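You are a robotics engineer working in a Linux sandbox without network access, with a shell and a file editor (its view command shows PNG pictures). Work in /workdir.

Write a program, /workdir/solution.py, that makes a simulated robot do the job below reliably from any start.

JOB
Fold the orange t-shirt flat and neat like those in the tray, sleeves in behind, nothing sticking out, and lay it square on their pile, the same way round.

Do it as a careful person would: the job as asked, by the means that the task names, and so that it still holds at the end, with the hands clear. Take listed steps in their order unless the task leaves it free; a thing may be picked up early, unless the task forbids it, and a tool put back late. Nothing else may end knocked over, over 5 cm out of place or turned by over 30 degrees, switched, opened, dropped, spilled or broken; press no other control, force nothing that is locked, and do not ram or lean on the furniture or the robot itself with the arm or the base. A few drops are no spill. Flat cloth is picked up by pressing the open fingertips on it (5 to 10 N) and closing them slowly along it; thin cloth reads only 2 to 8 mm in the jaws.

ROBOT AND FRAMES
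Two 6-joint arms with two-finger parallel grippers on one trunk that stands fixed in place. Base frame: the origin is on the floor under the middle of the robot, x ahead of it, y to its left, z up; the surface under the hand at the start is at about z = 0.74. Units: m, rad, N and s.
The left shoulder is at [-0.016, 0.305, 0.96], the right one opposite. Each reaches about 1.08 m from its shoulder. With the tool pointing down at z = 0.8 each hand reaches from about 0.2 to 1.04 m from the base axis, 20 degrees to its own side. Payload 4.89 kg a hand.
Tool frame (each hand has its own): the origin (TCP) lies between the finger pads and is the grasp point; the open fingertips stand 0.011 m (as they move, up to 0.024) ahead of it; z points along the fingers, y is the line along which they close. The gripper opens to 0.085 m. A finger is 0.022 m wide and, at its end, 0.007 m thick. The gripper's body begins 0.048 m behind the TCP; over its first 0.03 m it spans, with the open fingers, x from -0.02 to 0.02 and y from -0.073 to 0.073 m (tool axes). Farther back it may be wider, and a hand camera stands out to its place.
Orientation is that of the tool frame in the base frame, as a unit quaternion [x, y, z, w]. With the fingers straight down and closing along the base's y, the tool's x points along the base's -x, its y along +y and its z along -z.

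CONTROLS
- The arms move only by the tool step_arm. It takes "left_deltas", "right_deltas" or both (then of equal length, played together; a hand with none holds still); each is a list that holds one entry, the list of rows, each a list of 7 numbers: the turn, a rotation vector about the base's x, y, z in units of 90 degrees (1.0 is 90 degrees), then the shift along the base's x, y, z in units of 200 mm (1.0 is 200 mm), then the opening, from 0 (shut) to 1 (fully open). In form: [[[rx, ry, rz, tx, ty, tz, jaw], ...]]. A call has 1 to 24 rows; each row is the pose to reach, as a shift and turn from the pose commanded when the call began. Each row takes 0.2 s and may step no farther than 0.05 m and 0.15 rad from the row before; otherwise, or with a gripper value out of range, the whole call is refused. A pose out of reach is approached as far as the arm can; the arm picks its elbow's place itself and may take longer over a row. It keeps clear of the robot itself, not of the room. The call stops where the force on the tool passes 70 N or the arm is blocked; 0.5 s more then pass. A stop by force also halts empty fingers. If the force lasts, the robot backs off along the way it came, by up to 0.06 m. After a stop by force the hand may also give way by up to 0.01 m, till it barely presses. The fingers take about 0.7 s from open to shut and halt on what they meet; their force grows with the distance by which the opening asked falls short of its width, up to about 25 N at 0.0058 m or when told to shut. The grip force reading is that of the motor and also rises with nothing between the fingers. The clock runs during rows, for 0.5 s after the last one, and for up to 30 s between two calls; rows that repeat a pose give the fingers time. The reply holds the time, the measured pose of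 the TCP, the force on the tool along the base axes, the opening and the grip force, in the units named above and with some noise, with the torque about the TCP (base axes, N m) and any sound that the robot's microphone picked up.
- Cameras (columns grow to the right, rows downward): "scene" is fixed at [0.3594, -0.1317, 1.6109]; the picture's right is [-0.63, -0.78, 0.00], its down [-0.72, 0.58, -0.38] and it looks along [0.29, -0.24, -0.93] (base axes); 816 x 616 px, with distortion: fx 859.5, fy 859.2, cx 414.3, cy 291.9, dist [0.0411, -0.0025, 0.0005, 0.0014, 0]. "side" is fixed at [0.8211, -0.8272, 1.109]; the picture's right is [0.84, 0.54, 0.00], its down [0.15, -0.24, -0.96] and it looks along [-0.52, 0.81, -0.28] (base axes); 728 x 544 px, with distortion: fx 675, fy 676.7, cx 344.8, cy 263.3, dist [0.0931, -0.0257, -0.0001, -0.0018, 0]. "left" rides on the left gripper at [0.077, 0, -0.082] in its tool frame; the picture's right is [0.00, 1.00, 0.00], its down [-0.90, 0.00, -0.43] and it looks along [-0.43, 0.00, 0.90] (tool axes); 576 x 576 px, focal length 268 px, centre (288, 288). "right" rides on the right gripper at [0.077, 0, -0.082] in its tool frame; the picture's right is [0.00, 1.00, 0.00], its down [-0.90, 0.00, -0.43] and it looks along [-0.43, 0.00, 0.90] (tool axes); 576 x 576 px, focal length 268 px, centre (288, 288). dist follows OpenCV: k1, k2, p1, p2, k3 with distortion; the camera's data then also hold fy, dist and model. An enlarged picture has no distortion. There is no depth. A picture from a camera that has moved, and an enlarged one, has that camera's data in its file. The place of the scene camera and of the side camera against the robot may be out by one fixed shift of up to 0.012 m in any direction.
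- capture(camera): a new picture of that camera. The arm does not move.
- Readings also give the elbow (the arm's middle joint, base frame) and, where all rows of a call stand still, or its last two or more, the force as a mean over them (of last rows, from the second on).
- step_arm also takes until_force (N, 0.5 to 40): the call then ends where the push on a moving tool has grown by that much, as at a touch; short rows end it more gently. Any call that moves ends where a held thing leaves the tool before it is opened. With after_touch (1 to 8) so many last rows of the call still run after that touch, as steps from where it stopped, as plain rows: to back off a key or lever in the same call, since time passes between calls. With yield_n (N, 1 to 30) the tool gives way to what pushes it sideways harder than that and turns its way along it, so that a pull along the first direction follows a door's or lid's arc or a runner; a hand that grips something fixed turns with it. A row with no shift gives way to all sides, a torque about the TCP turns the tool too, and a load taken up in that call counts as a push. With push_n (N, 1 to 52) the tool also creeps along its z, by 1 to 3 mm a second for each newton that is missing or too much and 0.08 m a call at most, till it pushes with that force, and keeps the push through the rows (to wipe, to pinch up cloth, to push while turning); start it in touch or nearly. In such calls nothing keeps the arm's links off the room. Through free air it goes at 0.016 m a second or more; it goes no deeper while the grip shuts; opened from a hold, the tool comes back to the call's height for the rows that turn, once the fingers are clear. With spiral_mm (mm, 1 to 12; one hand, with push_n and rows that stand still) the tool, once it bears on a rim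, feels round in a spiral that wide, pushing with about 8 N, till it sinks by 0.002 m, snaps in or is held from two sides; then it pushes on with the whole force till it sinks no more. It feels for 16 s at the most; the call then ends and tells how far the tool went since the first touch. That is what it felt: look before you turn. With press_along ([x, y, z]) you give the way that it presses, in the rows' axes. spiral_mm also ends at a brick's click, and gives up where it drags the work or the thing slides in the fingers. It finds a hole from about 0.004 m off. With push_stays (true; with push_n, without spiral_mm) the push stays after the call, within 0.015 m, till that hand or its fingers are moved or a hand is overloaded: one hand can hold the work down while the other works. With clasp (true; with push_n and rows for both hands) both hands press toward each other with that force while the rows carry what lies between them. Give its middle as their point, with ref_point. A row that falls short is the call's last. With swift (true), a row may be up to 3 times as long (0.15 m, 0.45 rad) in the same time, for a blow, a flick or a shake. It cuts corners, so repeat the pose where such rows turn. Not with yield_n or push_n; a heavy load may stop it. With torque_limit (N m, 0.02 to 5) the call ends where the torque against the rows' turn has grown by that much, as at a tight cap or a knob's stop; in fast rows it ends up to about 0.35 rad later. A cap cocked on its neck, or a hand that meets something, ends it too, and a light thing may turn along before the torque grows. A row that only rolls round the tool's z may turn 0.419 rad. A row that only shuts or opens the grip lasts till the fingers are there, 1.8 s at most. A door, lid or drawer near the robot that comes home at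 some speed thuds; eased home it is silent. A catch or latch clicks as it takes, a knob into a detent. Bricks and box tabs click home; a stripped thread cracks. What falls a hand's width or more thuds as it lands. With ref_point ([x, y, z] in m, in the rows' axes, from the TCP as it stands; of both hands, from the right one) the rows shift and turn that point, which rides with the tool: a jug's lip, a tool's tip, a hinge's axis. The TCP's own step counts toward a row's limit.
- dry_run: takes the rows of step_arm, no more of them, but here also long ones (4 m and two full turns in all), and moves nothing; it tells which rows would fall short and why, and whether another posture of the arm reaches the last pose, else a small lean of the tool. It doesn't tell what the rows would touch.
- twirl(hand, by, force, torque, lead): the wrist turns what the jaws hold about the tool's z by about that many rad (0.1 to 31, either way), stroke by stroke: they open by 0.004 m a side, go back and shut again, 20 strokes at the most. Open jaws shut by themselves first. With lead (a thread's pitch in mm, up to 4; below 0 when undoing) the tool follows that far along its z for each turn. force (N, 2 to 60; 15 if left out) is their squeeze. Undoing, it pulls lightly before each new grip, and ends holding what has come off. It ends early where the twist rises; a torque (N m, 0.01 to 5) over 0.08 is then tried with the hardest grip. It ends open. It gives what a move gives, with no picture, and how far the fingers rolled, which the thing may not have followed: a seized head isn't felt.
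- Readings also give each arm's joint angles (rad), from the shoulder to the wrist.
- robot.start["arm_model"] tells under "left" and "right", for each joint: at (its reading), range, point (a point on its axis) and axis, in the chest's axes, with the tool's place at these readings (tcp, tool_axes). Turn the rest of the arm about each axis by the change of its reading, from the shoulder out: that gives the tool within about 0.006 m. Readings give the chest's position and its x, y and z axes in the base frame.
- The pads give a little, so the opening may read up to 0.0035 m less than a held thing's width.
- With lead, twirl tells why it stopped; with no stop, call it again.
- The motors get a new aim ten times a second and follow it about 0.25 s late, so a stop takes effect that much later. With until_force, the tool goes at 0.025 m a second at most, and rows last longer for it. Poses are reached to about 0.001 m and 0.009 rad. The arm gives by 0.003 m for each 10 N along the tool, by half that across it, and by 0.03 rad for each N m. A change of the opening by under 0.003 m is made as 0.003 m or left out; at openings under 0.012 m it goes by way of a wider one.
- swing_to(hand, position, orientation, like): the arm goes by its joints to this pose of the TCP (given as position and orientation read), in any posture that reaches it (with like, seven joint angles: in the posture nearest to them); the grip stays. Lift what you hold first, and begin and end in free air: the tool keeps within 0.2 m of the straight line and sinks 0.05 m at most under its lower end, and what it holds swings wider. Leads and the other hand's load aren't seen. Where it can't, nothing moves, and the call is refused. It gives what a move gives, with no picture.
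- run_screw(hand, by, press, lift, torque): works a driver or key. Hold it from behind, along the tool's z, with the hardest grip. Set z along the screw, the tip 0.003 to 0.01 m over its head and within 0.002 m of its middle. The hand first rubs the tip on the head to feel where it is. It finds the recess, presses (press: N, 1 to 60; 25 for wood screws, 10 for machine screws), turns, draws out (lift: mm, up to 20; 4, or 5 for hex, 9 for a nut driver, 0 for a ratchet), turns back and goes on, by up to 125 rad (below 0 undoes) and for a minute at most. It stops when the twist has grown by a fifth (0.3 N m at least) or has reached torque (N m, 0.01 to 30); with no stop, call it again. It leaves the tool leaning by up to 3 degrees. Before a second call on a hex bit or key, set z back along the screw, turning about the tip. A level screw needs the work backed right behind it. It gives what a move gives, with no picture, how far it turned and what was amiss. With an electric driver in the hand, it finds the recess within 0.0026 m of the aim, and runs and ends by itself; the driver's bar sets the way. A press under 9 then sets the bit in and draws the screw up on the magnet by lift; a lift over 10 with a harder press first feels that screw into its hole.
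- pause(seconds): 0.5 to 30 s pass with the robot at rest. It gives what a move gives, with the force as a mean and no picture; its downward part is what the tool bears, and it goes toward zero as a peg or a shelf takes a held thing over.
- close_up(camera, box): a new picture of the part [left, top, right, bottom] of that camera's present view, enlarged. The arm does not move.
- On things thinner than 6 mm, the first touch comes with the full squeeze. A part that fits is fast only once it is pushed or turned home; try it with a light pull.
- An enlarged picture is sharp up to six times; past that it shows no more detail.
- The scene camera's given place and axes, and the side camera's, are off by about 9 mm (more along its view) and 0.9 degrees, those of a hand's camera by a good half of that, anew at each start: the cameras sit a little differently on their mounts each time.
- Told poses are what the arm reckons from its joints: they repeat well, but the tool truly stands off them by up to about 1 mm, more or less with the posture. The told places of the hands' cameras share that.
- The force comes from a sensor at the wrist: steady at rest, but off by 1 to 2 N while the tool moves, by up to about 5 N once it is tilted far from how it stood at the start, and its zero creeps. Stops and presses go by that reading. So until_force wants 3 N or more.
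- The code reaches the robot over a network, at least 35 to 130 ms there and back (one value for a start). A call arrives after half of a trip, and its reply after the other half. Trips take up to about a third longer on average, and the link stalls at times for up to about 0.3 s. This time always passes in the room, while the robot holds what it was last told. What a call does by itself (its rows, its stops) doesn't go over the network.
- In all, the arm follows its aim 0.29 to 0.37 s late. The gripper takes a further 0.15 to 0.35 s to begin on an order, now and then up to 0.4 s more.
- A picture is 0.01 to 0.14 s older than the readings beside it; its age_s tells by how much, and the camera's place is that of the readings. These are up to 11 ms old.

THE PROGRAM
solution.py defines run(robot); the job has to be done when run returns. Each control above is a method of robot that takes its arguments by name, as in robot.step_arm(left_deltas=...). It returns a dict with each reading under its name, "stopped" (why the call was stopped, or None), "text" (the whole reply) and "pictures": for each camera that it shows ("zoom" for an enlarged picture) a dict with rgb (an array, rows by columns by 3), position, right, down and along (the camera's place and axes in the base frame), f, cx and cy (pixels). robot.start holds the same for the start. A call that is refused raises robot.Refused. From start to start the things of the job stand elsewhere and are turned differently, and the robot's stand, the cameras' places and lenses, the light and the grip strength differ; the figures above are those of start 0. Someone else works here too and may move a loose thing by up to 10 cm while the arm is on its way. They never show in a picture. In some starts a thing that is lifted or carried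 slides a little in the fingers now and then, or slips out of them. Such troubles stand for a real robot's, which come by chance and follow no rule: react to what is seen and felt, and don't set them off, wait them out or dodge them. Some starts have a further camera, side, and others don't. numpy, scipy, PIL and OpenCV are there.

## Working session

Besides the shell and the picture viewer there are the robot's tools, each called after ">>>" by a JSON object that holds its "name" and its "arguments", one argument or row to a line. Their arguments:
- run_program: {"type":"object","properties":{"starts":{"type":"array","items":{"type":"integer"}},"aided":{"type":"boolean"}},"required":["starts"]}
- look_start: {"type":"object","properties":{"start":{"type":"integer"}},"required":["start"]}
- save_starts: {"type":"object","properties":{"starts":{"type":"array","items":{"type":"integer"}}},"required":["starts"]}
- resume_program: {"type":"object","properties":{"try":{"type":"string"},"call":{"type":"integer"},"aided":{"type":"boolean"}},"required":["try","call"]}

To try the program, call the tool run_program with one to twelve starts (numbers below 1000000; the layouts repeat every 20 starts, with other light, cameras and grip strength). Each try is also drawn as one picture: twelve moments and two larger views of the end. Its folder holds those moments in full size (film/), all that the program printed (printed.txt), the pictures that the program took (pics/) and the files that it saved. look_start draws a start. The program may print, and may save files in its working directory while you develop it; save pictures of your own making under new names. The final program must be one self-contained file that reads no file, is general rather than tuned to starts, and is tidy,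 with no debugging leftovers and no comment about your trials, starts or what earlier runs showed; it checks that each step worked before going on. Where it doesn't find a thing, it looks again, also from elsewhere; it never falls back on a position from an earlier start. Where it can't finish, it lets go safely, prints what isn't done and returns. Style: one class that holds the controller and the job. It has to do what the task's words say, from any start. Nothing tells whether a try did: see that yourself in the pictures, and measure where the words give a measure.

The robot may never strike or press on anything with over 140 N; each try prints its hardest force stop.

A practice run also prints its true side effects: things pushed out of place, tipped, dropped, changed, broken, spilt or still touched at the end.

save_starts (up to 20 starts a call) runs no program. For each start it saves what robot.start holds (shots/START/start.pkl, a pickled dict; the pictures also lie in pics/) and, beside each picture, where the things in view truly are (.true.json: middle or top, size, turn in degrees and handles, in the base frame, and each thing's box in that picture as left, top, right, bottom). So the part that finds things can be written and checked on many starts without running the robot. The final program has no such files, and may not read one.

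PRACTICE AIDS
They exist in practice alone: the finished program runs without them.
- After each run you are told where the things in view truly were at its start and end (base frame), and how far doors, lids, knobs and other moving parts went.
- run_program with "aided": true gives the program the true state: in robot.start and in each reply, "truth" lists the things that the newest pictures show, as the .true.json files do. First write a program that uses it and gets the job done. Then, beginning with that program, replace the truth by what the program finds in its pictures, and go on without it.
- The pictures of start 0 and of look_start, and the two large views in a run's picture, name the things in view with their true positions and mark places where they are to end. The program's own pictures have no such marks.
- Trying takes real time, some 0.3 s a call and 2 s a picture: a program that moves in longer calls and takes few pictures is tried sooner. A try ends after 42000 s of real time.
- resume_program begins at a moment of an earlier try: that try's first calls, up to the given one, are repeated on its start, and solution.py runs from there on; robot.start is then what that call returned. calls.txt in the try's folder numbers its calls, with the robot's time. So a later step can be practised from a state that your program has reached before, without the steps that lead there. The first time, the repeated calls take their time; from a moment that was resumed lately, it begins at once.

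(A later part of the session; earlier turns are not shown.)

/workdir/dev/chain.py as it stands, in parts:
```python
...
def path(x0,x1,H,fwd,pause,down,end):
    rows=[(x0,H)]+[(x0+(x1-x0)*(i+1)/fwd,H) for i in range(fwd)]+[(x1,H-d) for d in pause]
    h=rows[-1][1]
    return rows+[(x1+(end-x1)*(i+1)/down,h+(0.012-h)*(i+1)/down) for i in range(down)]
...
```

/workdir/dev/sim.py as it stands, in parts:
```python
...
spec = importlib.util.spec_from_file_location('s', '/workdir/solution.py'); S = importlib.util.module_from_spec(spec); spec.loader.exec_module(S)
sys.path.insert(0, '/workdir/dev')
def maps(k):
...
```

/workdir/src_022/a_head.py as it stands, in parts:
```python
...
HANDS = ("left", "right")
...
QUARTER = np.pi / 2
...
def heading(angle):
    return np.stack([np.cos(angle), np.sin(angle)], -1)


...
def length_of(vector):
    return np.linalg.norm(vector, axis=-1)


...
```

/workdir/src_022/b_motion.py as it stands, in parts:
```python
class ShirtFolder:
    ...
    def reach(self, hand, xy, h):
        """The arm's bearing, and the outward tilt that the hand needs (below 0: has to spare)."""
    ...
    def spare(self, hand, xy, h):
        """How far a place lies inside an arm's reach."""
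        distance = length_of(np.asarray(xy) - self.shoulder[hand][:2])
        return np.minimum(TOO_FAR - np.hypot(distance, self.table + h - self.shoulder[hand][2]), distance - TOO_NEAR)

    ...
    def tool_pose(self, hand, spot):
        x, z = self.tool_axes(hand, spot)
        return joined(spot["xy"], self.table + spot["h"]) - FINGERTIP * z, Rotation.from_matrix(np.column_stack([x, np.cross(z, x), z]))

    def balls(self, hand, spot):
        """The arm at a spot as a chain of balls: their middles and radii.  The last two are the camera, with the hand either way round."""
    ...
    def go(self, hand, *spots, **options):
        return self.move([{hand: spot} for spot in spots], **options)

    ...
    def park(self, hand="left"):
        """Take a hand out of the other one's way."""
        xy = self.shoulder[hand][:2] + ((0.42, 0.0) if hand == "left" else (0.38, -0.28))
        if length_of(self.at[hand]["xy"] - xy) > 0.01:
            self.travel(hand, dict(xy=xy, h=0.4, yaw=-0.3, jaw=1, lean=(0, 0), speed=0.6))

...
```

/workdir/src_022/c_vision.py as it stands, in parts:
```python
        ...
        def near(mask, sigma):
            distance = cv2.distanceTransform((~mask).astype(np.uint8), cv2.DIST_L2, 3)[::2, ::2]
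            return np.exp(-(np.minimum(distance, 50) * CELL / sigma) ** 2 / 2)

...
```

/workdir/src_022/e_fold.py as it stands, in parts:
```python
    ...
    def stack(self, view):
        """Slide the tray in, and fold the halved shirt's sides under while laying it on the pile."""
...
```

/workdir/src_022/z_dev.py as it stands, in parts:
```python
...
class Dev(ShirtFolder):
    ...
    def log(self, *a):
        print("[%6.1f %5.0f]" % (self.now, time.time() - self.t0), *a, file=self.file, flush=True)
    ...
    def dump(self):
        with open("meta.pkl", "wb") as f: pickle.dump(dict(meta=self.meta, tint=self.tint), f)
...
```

```bash
cd /workdir && cut -c1-1500 runs/023_start203/log.txt
```

```text
[   0.0     0] fine 0.16 s {'stopped': None, 'text': 'every row is in reach', 'every row is in reach': '', 'truth': [{'name': 'orange t-shirt', 'centre': [0.529, -0.46, 0.775], 'corners': [[0.627, -0.526, 0.75], [0.567, -0.375, 0.75], [0.42, -0.392, 0.744], [0.501, -0.56, 0.746]], 'top_z': 0.868, 'own_corners': [[0.448, -0.455, 0.742], [0.524, -0.437, 0.741], [0.546, -0.558, 0.741], [0.468, -0.387, 0.743]], 'lies_open': 0.17, 'neck': [0.62, -0.513, 0.741]}]}
[   0.0     0] near shoulder 0.26 s {'stopped': None, 'text': 'left hand would fall short: row 3, 4, 5 (row 3: the arm would meet the other arm; short by 0.045 m and 0.0 rad; another posture of the arm reaches the last pose)', 'left hand would fall short': 'row 3, 4, 5 (row 3: the arm would meet the other arm; short by 0.045 m and 0.0 rad; another posture of the arm reaches the last pose)', 'truth': [{'name': 'orange t-shirt', 'centre': [0.529, -0.46, 0.775], 'corners': [[0.627, -0.526, 0.75], [0.567, -0.375, 0.75], [0.42, -0.392, 0.744], [0.501, -0.56, 0.746]], 'top_z': 0.868, 'own_corners': [[0.448, -0.455,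 0.742], [0.524, -0.437, 0.741], [0.546, -0.558, 0.741], [0.468, -0.387, 0.743]], 'lies_open': 0.17, 'neck': [0.62, -0.513, 0.741]}]}
[   0.0     1] cross 0.16 s {'stopped': None, 'text': 'every row is in reach', 'every row is in reach': '', 'truth': [{'name': 'orange t-shirt', 'centre': [0.529, -0.46, 0.775], 'corners': [[0.627, -0.526, 0.75], [0.567, -0.375, 0.75], [0.42, -0.392, 0.744], [0.501, -0.56, 0.746]], 'top_z': 0.868, 'own_corners': [[0.448, -0.455, 0.742], [0.524, -0.437, 0.741], [0.546, -0.558, 0.741], [0.468, -0.387, 0.743]], 'lies_open': 0.17, 'neck': [0.62, -0.513, 0.741]}]}
[   0.0     1] far 0.18 s {'stopped': None, 'text': 'left hand would fall short: row 2 (row 2: joint 3 at its end (1 is at the shoulder); short by 0.314 m and 0.559 rad; no clear posture reaches the last pose from here)', 'left hand would fall short': 'row 2 (row 2: joint 3 at its end (1 is at the shoulder); short by 0.314 m and 0.559 rad; no clear posture reaches the last pose from here)', 'truth': [{'name': 'orange t-shirt', 'centre': [0.529, -0.46, 0.775], 'corners': [[0.627, -0.526, 0.75], [0.567, -0.375, 0.75], [0.42, -0.392, 0.744], [0.501, -0.56, 0.746]], 'top_z': 0.868, 'own_corners': [[0.448, -0.455, 0.742], [0.524, -0.437, 0.741], [0.546, -0.558, 0.741], [0.468, -0.387, 0.743]], 'lies_open': 0.17, 'neck': [0.62, -0.513, 0.741]}]}
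[   0.0     1] trunk 0.12 s {'stopped': None, 'text': 'every row is in reach', 'every row is in reach': '', 'truth': [{'name': 'orange t-shirt', 'centre': [0.529, -0.46, 0.775], 'corners': [[0.627, -0.526, 0.75], [0.567, -0.375, 0.75], [0.42, -0.392, 0.744], [0.501, -0.56, 0.746]], 'top_z': 0.868, 'own_corners': [[0.448, -0.455, 0.742], [0.524, -0.437, 0.741], [0.546, -0.558, 0.741], [0.468, -0.387, 0.743]], 'lies_open': 0.17, 'neck': [0.62, -0.513, 0.741]}]}
[   1.5     2]   #1 left_de,right_d,swift rows 2 dt 1.5  | l [0.45, -0.15, 1.064] w0.0853 F[-0.3, 0.5, 0.3] | r [0.5, -0.581, 1.064] w0.0853 F[-0.1, -0.4, -1.1]
[   3.0     3]   #2 left_de,right_d,swift rows 3 dt 1.5  SHORT:time: 3.0 left_position: [0.2222, -0.1398, 1.1674] left_orientation: [-0.17, 0.985, -0.001, 0.0] left_wrist_force: [0.5, -0.4, 0.5] left_moment: [0.05, 0.08, 0.0] left_width: 0.0853 left_gripper_force | l [0.222, -0.14, 1.167] w0.0853 F[0.5, -0.4, 0.5] | r [0.412, -0.58, 1.169] w0.0853 F[0.2, -0.2, -0.9]
[   3.0     3] time: 3.0
left_position: [0.2222, -0.1398, 1.1674]
left_orientation: [-0.17, 0.985, -0.001, 0.0]
left_wrist_force: [0.5, -0.4, 0.5]
left_moment: [0.05, 0.08, 0.0]
left_width: 0.0853
left_gripper_force: 0.1
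left_joint angles: [1.058, 0.18, 0.0, 1.312, 1.494, 1.571, 1.4]
left_elbow: [0.091, 0.3508, 1.3781]
left hand out of reach, approached as far as the arm can: row 3 (row 3: the arm would meet the other arm; short by 0.041 m and 0.052 rad)
right_position: [0.4125, -0.5802, 1.1686]
right_orientation: [-0.176, 0.984, -0.001, 0.0]
right_wrist_force: [0.2, -0.2, -0.9]
right_moment: [0.02, 0.02, -0.01]
right_width: 0.0853
right_gripper_force: 0.0
right_joint angles: [-0.778, -0.302, 0.0, 1.758, 1.457, 1.571, -1.134]
right_elbow: [-0.0251, -0.326, 1.366]
right hand out of reach, approached as far as the arm can: row 3 (row 3: the arm would meet the other arm; short by 0.02 m and 0.052 rad)
left joints allow a turn about the tool's z of: [4.363, 0.0]
right joints allow a turn about the tool's z of: [4.189, -1.92]
chest position: [-0.0, 0.0001, 0.96]
chest axes: [[1.0, 0.0, -0.0001], [0.0, 1.0, 0.0002], [0.0001, -0.0002, 1.0]]
[   3.9     4]   #3 left_de,right_d,swift rows 2 dt 0.9  SHORT:time: 3.9 left_position: [0.2224, -0.1398, 1.1673] left_orientation: [-0.17, 0.985, -0.001, -0.001] left_wrist_force: [0.5, -0.3, 0.5] left_moment: [0.05, 0.07, -0.01] left_width: 0.0853 left_gripper_ | l [0.222, -0.14, 1.167] w0.0853 F[0.5, -0.3, 0.5] | r [0.412, -0.58, 1.168] w0.0853 F[-0.1, -0.3, -0.3]
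[   3.9     4] time: 3.9
left_position: [0.2224, -0.1398, 1.1673]
left_orientation: [-0.17, 0.985, -0.001, -0.001]
left_wrist_force: [0.5, -0.3, 0.5]
left_moment: [0.05, 0.07, -0.01]
left_width: 0.0853
left_gripper_force: 0.0
left_joint angles: [1.056, 0.18, 0.0, 1.311, 1.492, 1.569, 1.398]
left_elbow: [0.091, 0.3501, 1.378]
left hand out of reach, approached as far as the arm can: row 1 (row 1: the arm would meet the other arm; short by 0.047 m and 0.052 rad)
right_position: [0.4125, -0.5799, 1.1681]
right_orientation: [-0.176, 0.984, 0.0, 0.0]
right_wrist_force: [-0.1, -0.3, -0.3]
right_moment: [0.04, -0.02, -0.02]
right_width: 0.0853
right_gripper_force: 0.1
right_joint angles: [-0.778, -0.302, 0.0, 1.759, 1.459, 1.573, -1.133]
right_elbow: [-0.0251, -0.326, 1.366]
right hand out of reach, approached as far as the arm can: row 1 (row 1: the arm would meet the other arm; short by 0.02 m and 0.035 rad)
left joints allow a turn about the tool's z of: [4.363, 0.0]
right joints allow a turn about the tool's z of: [4.189, -1.92]
chest position: [-0.0, 0.0002, 0.96]
chest axes: [[1.0, 0.0, 0.0], [0.0, 1.0, 0.0], [0.0, 0.0, 1.0]]
[   3.9     4] {'stopped': None, 'time': 3.9, 'left_position': [0.2224, -0.1398, 1.1673], 'left_orientation': [-0.17, 0.985, -0.001, -0.001], 'left_wrist_force': [0.5, -0.3, 0.5], 'left_moment': [0.05, 0.07, -0.01], 'left_width': 0.0853, 'left_gripper_force': 0.0, 'left_joint angles': [1.056, 0.18, 0.0, 1.311, 1.492, 1.569, 1.398], 'left_elbow': [0.091, 0.3501, 1.378], 'left hand out of reach, approached as far as the arm can': 'row 1 (row 1: the arm would meet the other arm; short by 0.047 m and 0.052 rad)', 'right_position': [0.4125, -0.5799, 1.1681], 'right_orientation': [-0.176, 0.984, 0.0, 0.0], 'right_wrist_force': [-0.1, -0.3, -0.3], 'right_moment':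 [0.04, -0.02, -0.02], 'right_width': 0.0853, 'right_gripper_force': 0.1, 'right_joint angles': [-0.778, -0.302, 0.0, 1.759, 1.459, 1.573, -1.133], 'right_elbow': [-0.0251, -0.326, 1.366], 'right hand out of reach, approached as far as the arm can': 'row 1 (row 1: the arm would meet the other arm; short by 0.02 m and 0.035 rad)', "left joints allow a turn about the tool's z of": [4.363, 0.0], "right joints allow a turn about the tool's z of": [4.189, -1.92], 'chest position': [-0.0, 0.0002, 0.96], 'chest axes': [[1.0, 0.0, 0.0], [0.0, 1.0, 0.0], [0.0, 0.0, 1.0]]}
[   3.9     5] PIC 1 extra corners [[0.448, -0.455, 0.742], [0.524, -0.437, 0.741], [0.546, -0.558, 0.741], [0.468, -0.387, 0.743]] neck [0.62, -0.513, 0.741] open 0.17 top 0.868
```

```bash
cd /workdir && cat > dev/probe2.py <<'E'

def run(robot):
    d = Dev(robot); rng = np.random.default_rng(d.number); data = []
    def random_spot(hand, low, near=None):
        while True:
            xy = rng.uniform((0.15, -0.8), (0.95, 0.3)); h = rng.uniform(low, 0.55)
            if near is not None and rng.random() < 0.5: xy = near["xy"] + rng.normal(0, 0.12, 2); h = max(low, near["h"] + rng.normal(0, 0.02))
            if d.spare(hand, xy, h) < 0.0: continue
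            pan = d.reach(hand, xy, 0.0)[0]
            return dict(xy=xy, h=np.array(h), yaw=np.array(pan + rng.uniform(-2.7, 2.7)), lean=heading(rng.uniform(0, 6.28)) * rng.choice([0, 0, 0.2, 0.5]), jaw=np.array(rng.choice([0, 0.45, 1.0])))
    def gap(a, sa, b, sb):
        (p, r), (q, t) = d.balls(a, sa), d.balls(b, sb)
        return (length_of(p[..., :-1, None, :] - q[..., None, :-1, :]) - r[:-1, None] - t[:-1]).min((-2, -1))
    for n in range(36):
        still, mover = HANDS[::-1] if n % 3 else HANDS
        try:
            d.park("left"); d.park("right")
            while True:
                s = random_spot(still, 0.17)
                if gap(still, s, mover, d.at[mover]) > 0.1 and (still == "right" or s["xy"][0] > 0.3): break
            d.go(still, dict(h=0.4), dict(s, h=0.4, speed=0.6), dict(s, speed=0.4), dict(rows=2))
        except RuntimeError as e: d.log("T", e); continue
        if length_of(d.at[still]["xy"] - s["xy"]) > 0.002: d.log("off"); continue
        old, got = d.at[mover], 0
        for _ in range(600):
            via, goal = random_spot(mover, 0.0, s), random_spot(mover, 0.0, s)
            if rng.random() < 0.7: goal.update(yaw=via["yaw"], lean=via["lean"])
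            goal["jaw"] = via["jaw"]
            def line(a, b, n): 
                u = np.linspace(0, 1, n); return {k: a[k] + (u[:, None] if np.ndim(a[k]) else u) * (b[k] - a[k]) for k in a}
            first, second = line(old, via, 16), line(via, goal, 120)
            if gap(mover, first, still, s).min() < 0.07 or d.spare(mover, first["xy"], first["h"]).min() < 0 or d.spare(mover, second["xy"], second["h"]).min() < 0: continue
            g = gap(mover, second, still, s)
            if g.min() > -0.035: continue
            hit = np.argmax(g < -0.035); start = max(0, np.argmax(g < 0.065) - 1)
            pick = lambda l, i: {k: v[i] for k, v in l.items()}
            spots = [pick(first, i) for i in (5, 10, 15)] + [pick(second, start // 2)] + [pick(line(pick(second, start), pick(second, hit), 20), i) for i in range(20)]
            poses = [d.tool_pose(mover, x) for x in spots]; p0, r0 = d.sent[mover]
            rows = [[*((r * r0.inv()).as_rotvec() / QUARTER).tolist(), *((p - p0) / 0.2).tolist(), float(via["jaw"])] for p, r in poses]
            try: text = robot.dry_run(**{mover + "_deltas": [rows]})["text"]
            except robot.Refused as e: text = "REFUSED " + str(e)
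            data.append(dict(still=still, mover=mover, pose=(d.reading[still + "_position"], d.reading[still + "_orientation"], d.reading[still + "_width"]), q=d.reading[still + "_joint angles"],
                             rows=[(p, r.as_quat()) for p, r in poses], jaw=float(via["jaw"]), width=d.reading[mover + "_width"], text=text))
            got += 1
            if got == 30: break
        with open("probe.pkl", "wb") as f: pickle.dump(data, f)
    print(len(data))
E
cd src && cat a_head.py b_motion.py c_vision.py d_spread.py e_fold.py z_dev.py ../dev/probe2.py > ../solution.py
```

```text
(no output)
```

>>> {"name": "run_program", "arguments": {
  "starts": [203,200,201],
  "aided": true
}}

```text
start 203: the program ran to its end; ended at 275 s after 1059 calls; force stops 0; side effects: none; picture: runs/024_start203/film.png
truly, at the start (base frame, m): orange t-shirt middle [0.529, -0.46, 0.775], its own corners (two of the hem, then the upper outer ends) [[0.448, -0.455, 0.742], [0.524, -0.437, 0.741], [0.546, -0.558, 0.741], [0.468, -0.387, 0.743]], the middle of its top edge [0.62, -0.513, 0.741], 17% lying open
truly, at the end (base frame, m): orange t-shirt middle [0.529, -0.46, 0.775], its own corners (two of the hem, then the upper outer ends) [[0.448, -0.455, 0.742], [0.524, -0.437, 0.741], [0.546, -0.558, 0.741], [0.468, -0.387, 0.743]], the middle of its top edge [0.62, -0.513, 0.741], 17% lying open
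986

start 200: the program ran to its end; ended at 303 s after 1153 calls; force stops 0; side effects: none; picture: runs/024_start200/film.png
truly, at the start (base frame, m): orange t-shirt middle [0.561, -0.43, 0.775], its own corners (two of the hem, then the upper outer ends) [[0.642, -0.435, 0.742], [0.566, -0.453, 0.741], [0.544, -0.332, 0.741], [0.622, -0.503, 0.743]], the middle of its top edge [0.47, -0.377, 0.741], 17% lying open; wash tub middle [0.868, -0.115, 0.782], turned -90.0 degrees; folded club shirt middle [0.522, -0.856, 0.776], turned -77.0 degrees; folded club shirt middle [0.524, -0.858, 0.755], turned -80.0 degrees
truly, at the end (base frame, m): orange t-shirt middle [0.561, -0.43, 0.775], its own corners (two of the hem, then the upper outer ends) [[0.642, -0.435, 0.742], [0.566, -0.453, 0.741], [0.544, -0.332, 0.741], [0.622, -0.503, 0.743]], the middle of its top edge [0.47, -0.377, 0.741], 17% lying open
1080

start 201: the program ran to its end; ended at 265 s after 1119 calls; force stops 0; side effects: none; picture: runs/024_start201/film.png
truly, at the start (base frame, m): orange t-shirt middle [0.461, -0.33, 0.775], its own corners (two of the hem, then the upper outer ends) [[0.542, -0.335, 0.742], [0.466, -0.353, 0.741], [0.444, -0.232, 0.741], [0.522, -0.403, 0.743]], the middle of its top edge [0.37, -0.277, 0.741], 17% lying open; wash tub middle [0.741, -0.009, 0.782], turned -106.0 degrees; folded club shirt middle [0.432, -0.684, 0.776], turned -75.0 degrees; folded club shirt middle [0.434, -0.686, 0.755], turned -77.0 degrees; shirt tray middle [0.432, -0.691, 0.747], turned -76.0 degrees
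truly, at the end (base frame, m): orange t-shirt middle [0.461, -0.33, 0.775], its own corners (two of the hem, then the upper outer ends) [[0.542, -0.335, 0.742], [0.466, -0.353, 0.741], [0.444, -0.232, 0.741], [0.522, -0.403, 0.743]], the middle of its top edge [0.37, -0.277, 0.741], 17% lying open
1046
```

```bash
cd /workdir
python3 - <<'E'
import pickle,glob,re,collections
D=[x for f in glob.glob('runs/024_*/probe.pkl') for x in pickle.load(open(f,'rb'))]
c=collections.Counter(); rows=collections.Counter()
for x in D:
    m=re.search(r'\(row (\d+): ([^;]*);',x['text'])
    c[m.group(2) if m else x['text'][:40]]+=1
    if m and 'other' in m.group(2): rows[int(m.group(1))]+=1
print(c); print(sorted(rows.items()))
for x in D[:6]: print(x['text'])
E
```

```text
Counter({'the arm would meet the other arm': 2288, 'every row is in reach': 774, 'joint 6 at its end (1 is at the shoulder)': 40, 'joint 3 at its end (1 is at the shoulder)': 6, "the arm would meet the robot's body": 4})
[(6, 2), (7, 6), (8, 18), (9, 24), (10, 57), (11, 73), (12, 105), (13, 116), (14, 112), (15, 115), (16, 119), (17, 138), (18, 176), (19, 214), (20, 227), (21, 286), (22, 265), (23, 150), (24, 85)]
right hand would fall short: row 22, 23, 24 (row 22: the arm would meet the other arm; short by 0.009 m and 0.0 rad; no clear posture reaches the last pose from here; it does with the tool turned by [0.262, 0.052, 0.0] rad about the base axes)
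right hand would fall short: row 19, 20, 21, 22, 23, 24 (row 19: the arm would meet the other arm; short by 0.006 m and 0.0 rad; no clear posture reaches the last pose from here; it does with the tool turned by [0.244, 0.017, 0.07] rad about the base axes)
every row is in reach
right hand would fall short: row 24 (row 24: the arm would meet the other arm; short by 0.007 m and 0.0 rad; no clear posture reaches the last pose from here; it does with the tool turned by [-0.017, -0.262, -0.052] rad about the base axes)
right hand would fall short: row 22, 23, 24 (row 22: the arm would meet the other arm; short by 0.003 m and 0.0 rad; no clear posture reaches the last pose from here; it does with the tool turned by [0.087, -0.244, 0.0] rad about the base axes)
right hand would fall short: row 22, 23, 24 (row 22: the arm would meet the other arm; short by 0.008 m and 0.0 rad; no clear posture reaches the last pose from here; it does with the tool turned by [0.244, 0.087, 0.035] rad about the base axes)
```

```bash
cd /workdir && cat > dev/caps.py <<'E'
import pickle,glob,re,collections,numpy as np
from scipy.spatial.transform import Rotation as Rot
INW={'left':-1.,'right':1.}
def L(v): return np.linalg.norm(v,axis=-1)
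def frames(hand,p,R):
    x,y,z=R[...,0],R[...,1],R[...,2]; base=np.array([0.06,-0.42*INW[hand],0.96])
    wrist=p-0.242*z; a=wrist-base
    pan=np.arctan2(a[...,1],a[...,0])-INW[hand]*np.arcsin(np.clip(.134/L(a[...,:2]),-1,1))
    out=np.stack([np.cos(pan),np.sin(pan),0*pan],-1); side=np.stack([-np.sin(pan),np.cos(pan),0*pan],-1); up=np.array([0,0,1.])
    link=np.cross(side,z); link/=L(link)[...,None]; s=INW[hand]*side
    knee=wrist+.1*link-.134*s; arm=knee-base; span=np.minimum(L(arm),.8169)
    rise=np.arctan2(arm[...,2],(arm*out).sum(-1))+np.arccos(np.clip((span**2+.425**2-.392**2)/(2*span*.425),-1,1))
    u=np.cos(rise)[...,None]*out+np.sin(rise)[...,None]*up; elbow=base+.425*u; f=(knee-elbow)/.392
    return dict(base=base+0*p,up=up+0*p,s=s,u=u,elbow=elbow,f=f,knee=knee,link=link,wrist=wrist,x=x,y=y,z=z,p=p)
def capsules(F):
    b,s,u,e,f,k,l,w,x,y,z,p,up=(F[n] for n in 'base s u elbow f knee link wrist x y z p up'.split())
    return dict(post=(b-.1*up,b+.02*up,.06),sh=(b+.038*s,b+.158*s,.06),upper=(b+.138*s,b+.138*s+.4*u,.05),elb=(e+.027*s,e+.147*s,.055),fore=(e+.007*s+.01*f,e+.007*s+.39*f,.038),
        w1=(k-.013*s,k+.127*s,.04),w2=(w+.11*l,w-.01*l,.04),w3=(w-.02*z,w+.11*z,.04),grip=(p-.13*z,p-.08*z,.04),fing=(p-.06*z,p,.01),cam=(p-.09*z+.08*x,p-.09*z+.08*x+1e-4,.02))
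def seg(a,b,c,d):
    u,v,w=b-a,d-c,a-c; A,B,C,D,E=((m*n).sum(-1) for m,n in((u,u),(u,v),(v,v),(u,w),(v,w)))
    s=np.clip((B*E-C*D)/np.maximum(A*C-B*B,1e-14),0,1); t=np.clip((B*s+E)/C,0,1); s=np.clip((B*t-D)/A,0,1)
    return L(w+s[...,None]*u-t[...,None]*v),s,t
def load():
    D=[x for f in sorted(glob.glob('/workdir/runs/024_*/probe.pkl')) for x in pickle.load(open(f,'rb'))]
    out=[]
    for x in D:
        m=re.search(r'\(row (\d+): ([^;]*); short by ([\d.]+) m and ([\d.]+)',x['text'])
        if m and 'other' not in m.group(2): continue
        if m:
            i=int(m.group(1))-1; (a,qa),(b,qb)=x['rows'][i-1:i+1]; t=np.clip(1-float(m.group(3))/L(b-a),0,1)
            Ra,Rb=Rot.from_quat(qa),Rot.from_quat(qb); mv=(a+t*(b-a),(Rot.from_rotvec((Rb*Ra.inv()).as_rotvec()*t)*Ra).as_matrix()); hit=1
        else: mv=(x['rows'][-1][0],Rot.from_quat(x['rows'][-1][1]).as_matrix()); hit=0
        st=(np.array(x['pose'][0]),Rot.from_quat(x['pose'][1]).as_matrix())
        d={x['mover']:mv+(x['width'],),x['still']:st+(x['pose'][2],)}
        out.append((d['left'],d['right'],hit,x['mover']=='left',x['jaw'],x))
    return out
if __name__=='__main__':
    S=load(); hit=np.array([s[2] for s in S])>0
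    F={h:frames(h,np.array([s[i][0] for s in S]),np.array([s[i][1] for s in S])) for i,h in enumerate(('left','right'))}
    A,B=capsules(F['left']),capsules(F['right'])
    G={(m,n):seg(*A[m][:2],*B[n][:2])[0]-A[m][2]-B[n][2] for m in A for n in B}
    keys=list(G); M=np.array([G[k] for k in keys]); best=M.argmin(0); g=M.min(0)
    for j in np.argsort(-np.bincount(best[hit],minlength=len(keys)))[:40]:
        m=hit&(best==j); n=~hit&(best==j)
        print(keys[j],m.sum(),np.round(np.percentile(g[m],[0,10,50,90,100])*1000).astype(int),'free',n.sum(),np.round(np.percentile(g[n],[0,10,50])*1000).astype(int) if n.any() else '')
E
python3 dev/caps.py
```

```text
('w2', 'w2') 338 [-13  -8  -4   7  35] free 5 [-10  -8   0]
('w3', 'w2') 245 [-10  -3   3  15  35] free 0 
('w2', 'w3') 191 [-10  -6   0  12  25] free 1 [-5 -5 -5]
('w2', 'upper') 173 [-14  -3  13  45  63] free 0 
('w2', 'elb') 139 [12 20 37 47 61] free 0 
('w3', 'elb') 129 [11 23 40 55 71] free 0 
('grip', 'w2') 97 [-6  9 26 41 62] free 0 
('w2', 'grip') 62 [ 2  6 17 46 58] free 0 
('cam', 'upper') 60 [-7 -2 21 50 67] free 0 
('w3', 'w3') 59 [-6 -1  3 12 27] free 0 
('grip', 'w3') 57 [-10  -5  14  37  49] free 4 [-5 -5 -3]
('w3', 'grip') 53 [-18  -7   7  30  46] free 7 [-15 -14  -4]
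('grip', 'grip') 50 [-28 -17  -9  -3  -1] free 260 [-44 -26  -9]
('cam', 'w2') 47 [-10  -4   4  17  28] free 0 
('cam', 'w3') 38 [-11  -7   0   5  25] free 35 [-21 -19 -14]
('w3', 'upper') 36 [-3  1  8 52 62] free 0 
('grip', 'elb') 35 [27 37 61 79 91] free 0 
('cam', 'elb') 33 [ 6 12 31 45 62] free 0 
('w3', 'cam') 32 [-14  -7  -1   6  26] free 30 [-20 -18 -14]
('w3', 'fore') 32 [ 1  1 10 22 44] free 0 
('w2', 'cam') 28 [-11  -8   3  10  40] free 0 
('grip', 'upper') 26 [12 15 33 62 66] free 0 
('w2', 'fore') 20 [-5 -3  3 27 30] free 0 
('grip', 'cam') 18 [-26 -25 -10  -1   2] free 151 [-42 -21 -11]
('cam', 'sh') 18 [-4  2 18 31 34] free 0 
('fore', 'w3') 17 [ 1  2  8 28 51] free 0 
('w2', 'fing') 17 [-9  6 23 42 50] free 0 
('elb', 'w3') 17 [13 18 30 46 53] free 0 
('grip', 'sh') 16 [16 20 36 51 64] free 0 
('fing', 'w2') 15 [-5  2 24 41 44] free 0 
('w3', 'fing') 14 [ 0  5 17 33 48] free 0 
('grip', 'fore') 14 [16 16 25 41 45] free 0 
('cam', 'grip') 14 [-41 -29  -8  -2   1] free 185 [-44 -24 -11]
('fing', 'w3') 12 [-2  1 28 47 48] free 0 
('elb', 'w2') 11 [12 13 30 38 47] free 0 
('w2', 'w1') 11 [19 23 27 29 31] free 0 
('fing', 'fore') 9 [ 7  8 25 31 40] free 0 
('elb', 'cam') 9 [21 24 41 50 51] free 0 
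('cam', 'fore') 8 [-3  2 16 24 27] free 0 
('cam', 'w1') 8 [ 5  9 12 21 27] free 0 
```

```bash
cd /workdir && cat > dev/capfit.py <<'E'
import sys; sys.path.insert(0,'/workdir/dev')
from caps import *
from scipy.optimize import least_squares
S=load(); hit=np.array([s[2] for s in S])>0
F={h:frames(h,np.array([s[i][0] for s in S]),np.array([s[i][1] for s in S])) for i,h in enumerate(('left','right'))}
W={h:np.array([s[i][2] for s in S]) for i,h in enumerate(('left','right'))}
def linkframes(h):
    f=F[h]; c=lambda a,b: np.cross(a,b)*INW[h]
    return dict(U=(f['base'],f['s'],f['u'],c(f['s'],f['u'])),F=(f['elbow'],f['s'],f['f'],c(f['s'],f['f'])),K=(f['knee'],f['s'],f['link'],c(f['s'],f['link'])),
                W=(f['wrist'],f['link'],f['z'],c(f['link'],f['z'])),T=(f['p'],f['x'],f['y']*INW[h],f['z']))
LF={h:linkframes(h) for h in F}
model=dict(sh=('U',[.038,0,0,.158,0,0,.06]),upper=('U',[.138,0,0,.138,.4,0,.05]),ue=('U',[.1,.425,0,.17,.425,0,.06]),elb=('F',[.027,0,0,.147,0,0,.055]),fore=('F',[.007,.01,0,.007,.39,0,.04]),
  w1=('K',[-.013,0,0,.127,0,0,.04]),w2=('W',[.11,0,0,-.01,0,0,.04]),w3=('W',[0,-.02,0,0,.11,0,.04]),grip=('T',[0,0,-.13,0,0,-.08,.04]),bar=('T',[0,-.04,-.05,0,.04,-.05,.02]),
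  f1=('T',[0,.04,-.05,0,.04,0,.01]),f2=('T',[0,-.04,-.05,0,-.04,0,.01]),cam=('T',[.08,-.02,-.09,.08,.02,-.09,.02]),stalk=('T',[0,0,-.13,.08,0,-.12,.015]))
names=list(model); P=np.array([model[n][1] for n in names],float); P0=P.copy()
def ends(h,P):
    out=[]
    for n,p in zip(names,P):
        o,a,b,c=LF[h][model[n][0]]; out.append((o+p[0]*a+p[1]*b+p[2]*c,o+p[3]*a+p[4]*b+p[5]*c))
    return np.array(out)
pairs=[(i,j) for i,m in enumerate(names) for j,n in enumerate(names) if not(model[m][0]=='T' and model[n][0]=='T')]
I,J=np.array(pairs).T; N=np.arange(len(S))
def allgaps(P):
    A,B=ends('left',P),ends('right',P)
    return seg(A[I,0],A[I,1],B[J,0],B[J,1])[0]-P[I,6,None]-P[J,6,None]
if __name__=='__main__':
  for it in range(14):
    M=allgaps(P); best=M.argmin(0); g=M.min(0); i,j=I[best],J[best]
    print(it,np.round(np.percentile(g[hit],[0,1,10,50,90,99,100])*1000,1),'free<0',np.round(np.percentile(g[~hit],[0,1,10])*1000,1))
    def res(p):
        p=p.reshape(P.shape); A,B=ends('left',p),ends('right',p)
        g=seg(A[i,0,N],A[i,1,N],B[j,0,N],B[j,1,N])[0]-p[i,6]-p[j,6]
        return np.append(np.where(hit,g,np.minimum(g,0))/0.003,np.append((p-P0).ravel()/0.05,(p-P).ravel()/0.01))
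    P=least_squares(res,P.ravel(),loss='soft_l1',max_nfev=4).x.reshape(P.shape)
  for n,p in zip(names,P): k=names.index(n); m=hit&((i==k)|(j==k)); print(n,model[n][0],np.round(p*1000).astype(int),m.sum(),np.round(np.percentile(g[m],[0,10,90,100])*1000) if m.any() else '')
  np.save('/workdir/dev/capfit.npy',P)
E
OMP_NUM_THREADS=2 timeout 550 python3 dev/capfit.py
```

```text
0 [-30.3 -21.7  -8.3   4.3  24.9  39.2  56.3] free<0 [-35.9 -31.8 -22.3]
1 [-28.1 -18.2  -9.2  -1.   11.9  23.9  37.9] free<0 [-30.8 -20.6  -8.3]
2 [-32.1 -20.2 -11.4  -2.1   4.   11.4  27.9] free<0 [-32.6 -16.5  -5.6]
3 [-30.3 -15.4  -4.9   0.9   6.6  13.   27.9] free<0 [-31.8 -15.3  -4.3]
4 [-29.4 -12.5  -4.1   0.1   3.6   9.9  26.2] free<0 [-19.3  -8.2   1.1]
5 [-28.7 -11.8  -4.   -0.1   3.1   9.6  32.4] free<0 [-11.9  -5.    3.3]
6 [-30.3 -11.   -3.5  -0.    3.   10.   33.5] free<0 [-10.5  -3.6   3.7]
7 [-30.3 -10.3  -3.2   0.    3.1   9.8  34. ] free<0 [-10.   -2.5   4.4]
8 [-30.7 -10.2  -3.2   0.    3.    9.8  34.4] free<0 [-9.5 -2.5  4.3]
9 [-30.9 -10.3  -3.    0.1   3.    9.9  34.3] free<0 [-9.3 -2.3  4.6]
10 [-31.  -10.2  -3.    0.1   3.    9.8  34.5] free<0 [-9.4 -2.   4.7]
11 [-31.2 -10.   -3.    0.1   3.   10.1  34.4] free<0 [-9.2 -2.   4.7]
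12 [-31.5 -10.1  -3.    0.1   3.    9.8  34.5] free<0 [-9.3 -1.9  4.8]
13 [-31.5  -9.9  -3.    0.1   3.   10.2  34.3] free<0 [-9.2 -1.8  4.8]
sh U [ 36   1 -21 134  45  -5  91] 100 [-7. -3.  4. 17.]
upper U [139   0  -9 135 400   5  49] 109 [-8. -2.  2.  4.]
ue U [ 87 417  -4 162 394  -1  85] 539 [-6. -2.  2.  9.]
elb F [ 30   5  -9 159  -8 -17  51] 0 
fore F [  7  10  10  12 390  -8  38] 93 [-11.  -5.   6.  24.]
w1 K [-11 -23   4 130   4   0  45] 298 [-19.  -3.   3.  25.]
w2 W [130   0   0  -1   1  -1  39] 1013 [-14.  -3.   2.  14.]
w3 W [  2 -30  -1   1  34   0  40] 1137 [-32.  -3.   3.  34.]
grip T [   1    0 -172  -18    0  -98   40] 442 [-11.  -4.   3.  34.]
bar T [  1 -52 -68  -1  54 -65  25] 272 [-16.  -6.   6.  25.]
f1 T [  1  32 -50   0  42   1  15] 64 [-32.  -9.   7.  14.]
f2 T [ 15 -42 -26  -1 -37   9  13] 53 [-19.  -9.   8.  18.]
cam T [  93   11 -105   84    9  -83    4] 128 [-6. -2.  2. 10.]
stalk T [  12   18 -147   89   -7 -102   11] 108 [-14.  -3.   3.   6.]
```

View /workdir/view/maps.png

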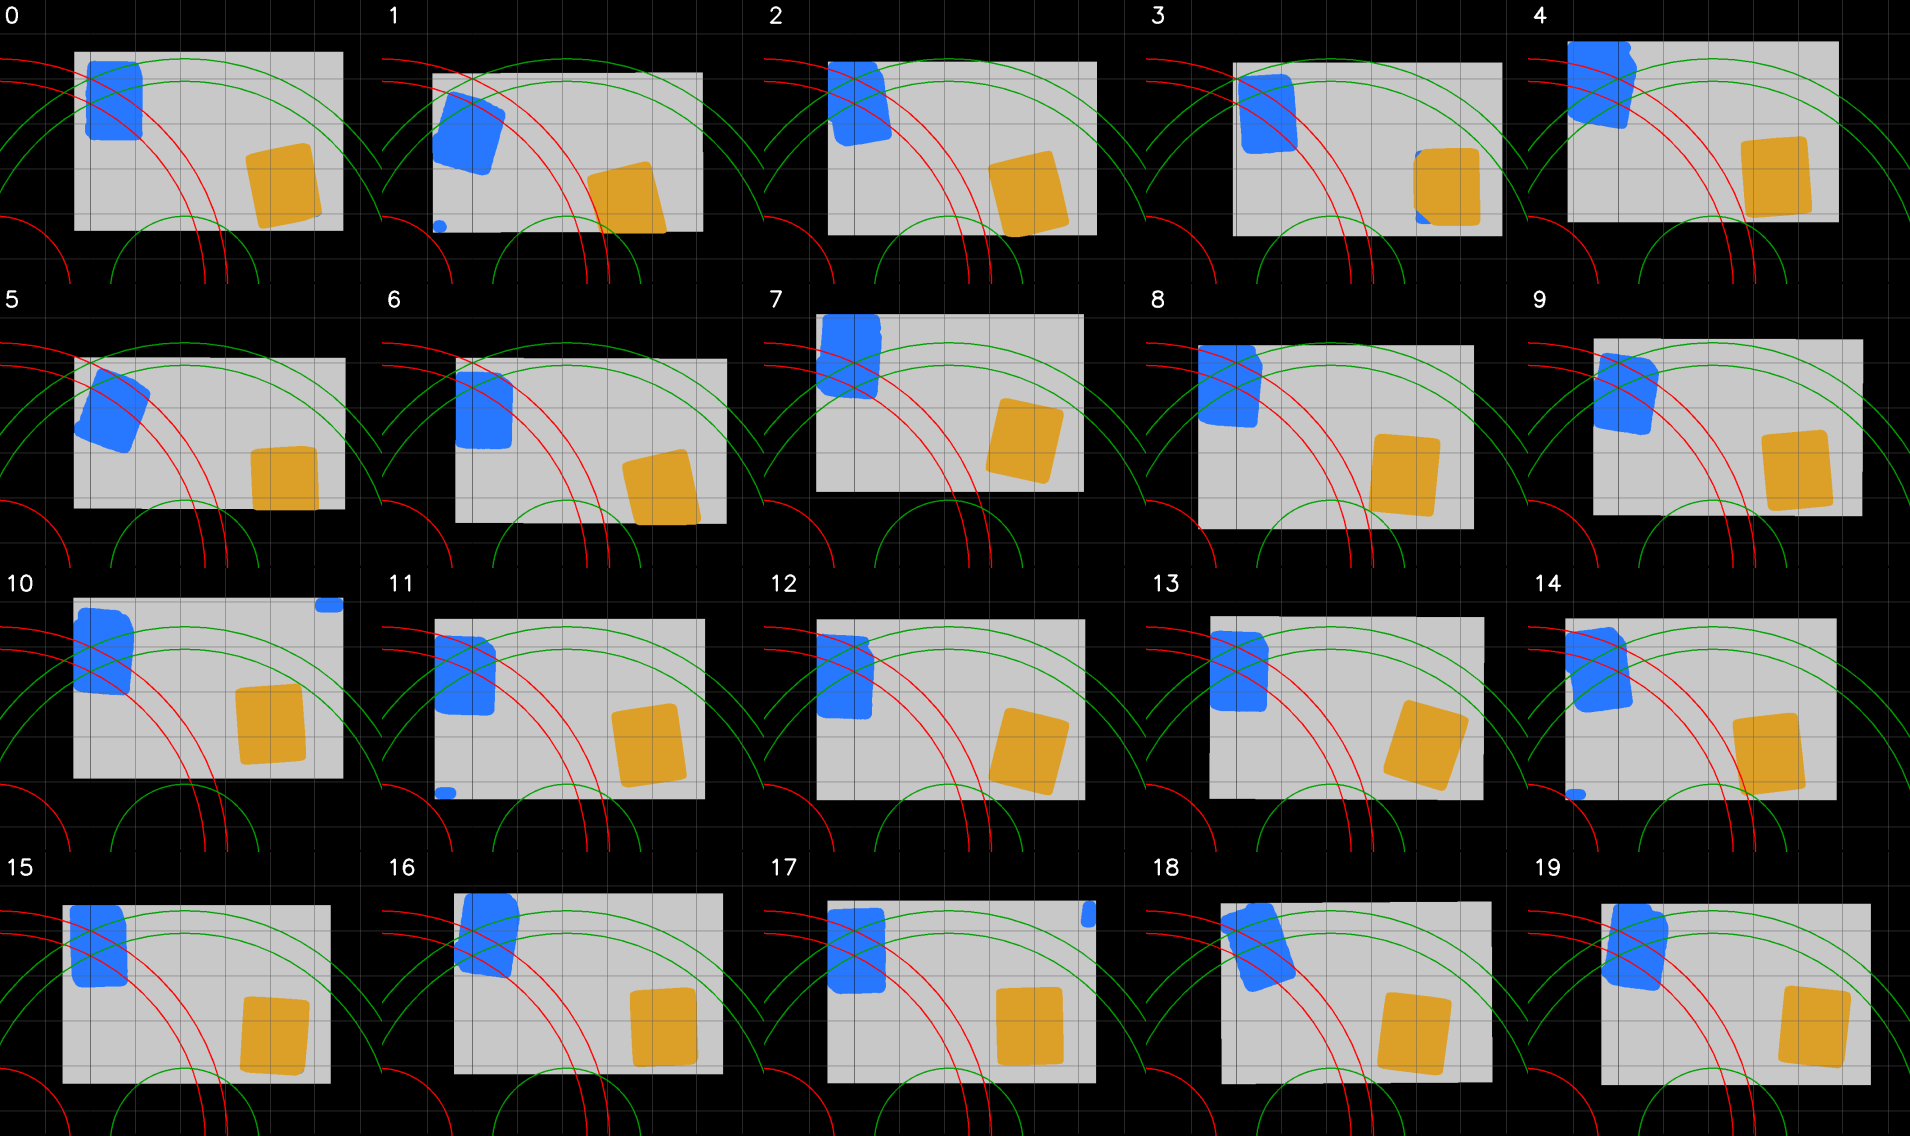

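```bash
cd /workdir
cat dev/plan.py; sed -n 60,200p dev/sim.py
```

```text
"""feasibility of the planners on all layouts"""
import sys, time; from off import *
globals().update({k: v for k, v in vars(S).items() if not k.startswith('__')})
def blank(k):
    r = R(); r.start = pickle.load(open('/workdir/shots/%d/start.pkl' % k, 'rb')); f = S.ShirtFolder(r); furnish(f, k)
    f.tray_size = np.array([0.32, 0.27]); f.pile = np.zeros(3); f.pile_top = 0.046; return f
if __name__ == '__main__':
    for k in range(20):
        f = blank(k); t = time.time(); b = f.plan_berth(); room = f.rehearse(f.side_stations(None, 0.194, 0.24, b), None)[0]
        print(k, 'tray', np.round(f.tray[:2], 2), '%.0f' % np.degrees(f.tray[2]), '-> berth', np.round(b[:2], 2), '%.0f room %.3f' % (np.degrees(b[2]), room), 'lane', np.round(f.lane(), 2).tolist(), '%.1fs' % (time.time() - t))
        R = Rot.from_quat(self.s[camera + '_orientation']); e = np.array(self.s[camera + '_position']) + R.apply([0.077, 0, -0.082])
        p = dict(position=e, right=R.apply([0, 1, 0]), down=R.apply([-.903, 0, -.4295]), along=R.apply([-.4295, 0, .903]), f=267.6, cx=288., cy=288.)
        out = None
        for im, z in zip(self.draw(), (0.743, 0.786)):
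            H = np.array([[p['f'], 0, 287.5], [0, p['f'], 287.5], [0, 0, 1]]) @ np.array([p['right'], p['down'], p['along']]) @ [[0, -S.CELL, S.FAR - e[0]], [-S.CELL, 0, S.LEFT - e[1]], [0, 0, z - e[2]]]
            w = cv2.warpPerspective(im, H, (576, 576)); out = w if out is None else np.where(w[..., :1] > 100, w, out)
        return dict(pictures={camera: dict(p, rgb=np.clip(out + np.random.normal(0, 1.5, out.shape), 0, 255).astype(np.uint8))})
    def pause(self, seconds): return dict(self.s)
def script(fake, rng):
    D = S.Dev; D.save = False
    class T(D):
        def draw_out(self, hand, start, end, low):
            D.draw_out(self, hand, start, end, low)
            fake.shirt = [(S.placed(S.joined(end, S.bearing(start - end)), [(0, 0), (.3, .07), (.43, 0), (.25, -.07)]), OR)]
        def chose(self, cost, *rest):
            if len(self.history) > 8: raise SystemError('long')
            D.chose(self, cost, *rest); self.cost = cost
        def lay(self, name, hold, end, sense, *rest):
            last = self.history[-1]; D.lay(self, name, hold, end, sense, *rest); name = 'apex' if last == 'ends' else name.replace('waist and ', ''); f = S.shifted(end, 0, 0, sense * S.QUARTER); note = ''
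            if name == 'ends': fake.shirt = [(S.placed(f, [(0, .25), (0, -.25), (-.08, -.2), (-.27, 0), (-.1, .2)]), OR)]
            elif name == 'apex':
                kind, fake.up = rng.choice(['hem', 'hem', 'side', 'edis']), rng.random() < .5
                fake.frame = {'hem': S.shifted(f, .02, 0, np.pi), 'side': S.shifted(f, -.16, .2, -np.pi / 2), 'edis': S.shifted(f, -.16, -.2, np.pi / 2)}[kind]
                fake.shirt = tee(fake.frame, fake.up); note = kind
            else:
                line = S.between(*(S.within(fake.frame, hold['spots'][h]['xy']) for h in ('right', 'left')))
                reaches = S.within(line, S.mirrored(S.BODY))[:, 1]; bulk = np.sign(reaches[abs(reaches).argmax()])
                if name == 'waist': bulk = np.sign(S.within(line, (.4, 0))[1])
                flip = sense == bulk; fake.up = fake.up != flip
                pts = S.placed(end, S.within(line, [(0, 0), (1, 0)]) * (1, -1 if flip else 1))
                fake.frame = S.joined(pts[0], S.bearing(pts[1] - pts[0])); fake.shirt = tee(fake.frame, fake.up)
                if name == 'waist':
                    fake.shirt[0] = (S.placed(fake.frame, S.mirrored([(.228, 0), (.228, .175), (.27, .18), (.3, .21), (.38, .2)] + S.YOKE)), OR)
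            fake.story.append('%s%s%s%.0f(%.1f)' % (name.replace(' and ', '+'), note, '' if name == 'ends' else '^' if fake.up else '_', np.degrees(S.wrap(f[2])), self.cost))
        def fit_shirt(self, view):
            D.fit_shirt(self, view); im, top = fake.draw(); im = np.where(top[..., :1] > 0, top, im)[..., ::-1].copy()
            for h, col in (('left', (0, 0, 255)), ('right', (0, 160, 0))):
                for r in (.31, .926, 1.05): cv2.circle(im, tuple(S.cells(self.shoulder[h][:2]).astype(int).tolist()), int(r / S.CELL), col, 1)
            cv2.putText(im, '%s %s' % (self.number, fake.story[-1].replace('shoulder', 'sh') if fake.story else ''), (10, 130), 0, 1.3, (0, 0, 0), 3)
            cv2.imwrite('s%02d.jpg' % len(glob.glob('s*.jpg')), im[90:580, 50:780])
            if self.history[-1:] == ['ends']: fake.frame, fake.up = view['frame'], rng.random() < .5
        def move(self, stations, **options):
            out = D.move(self, stations, **options)
            if len(stations) == 7 and stations[0].get('right', {}).get('h') == -0.008: self.pushed = True
            return out
        def find_tray(self):
            if getattr(self, 'pushed', False): fake.tray = self.tray.copy(); self.pushed = False; fake.story.append('push')
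            return D.find_tray(self)
        def neat_on_pile(self):
            fake.shirt = []; fake.story.append('STACKED'); return True
        def open_up(self, view):
            if self.history.count("tips") > 1: raise SystemError("loop")
            D.open_up(self, view)
        def __init__(self, robot): fake.dev = self; D.__init__(self, robot)
    return T
if __name__ == '__main__':
    D0 = S.Dev
    for k in map(int, sys.argv[1:]):
        os.makedirs(f'/tmp/f_start{k}', exist_ok=True); os.chdir(f'/tmp/f_start{k}'); t = time.time(); os.system('rm -f s*.jpg')
        f = Fake(k % 20); f.story = []; S.Dev = D0; S.Dev = script(f, np.random.default_rng(k)); S.print = lambda *a, **kw: print(*a, **kw) if kw or 'CRASH' in a else None; S.run(f)
        tr = [l.split('TROUBLE')[1].strip() for l in open('log.txt') if 'TROUBLE' in l]
        print(k, 't %.0f cpu %.0f' % (f.s['time'], time.time() - t), *f.story[:14], f.worst or '', tr[:4] or '', np.round(f.tray - f.home, 3), flush=True)
```

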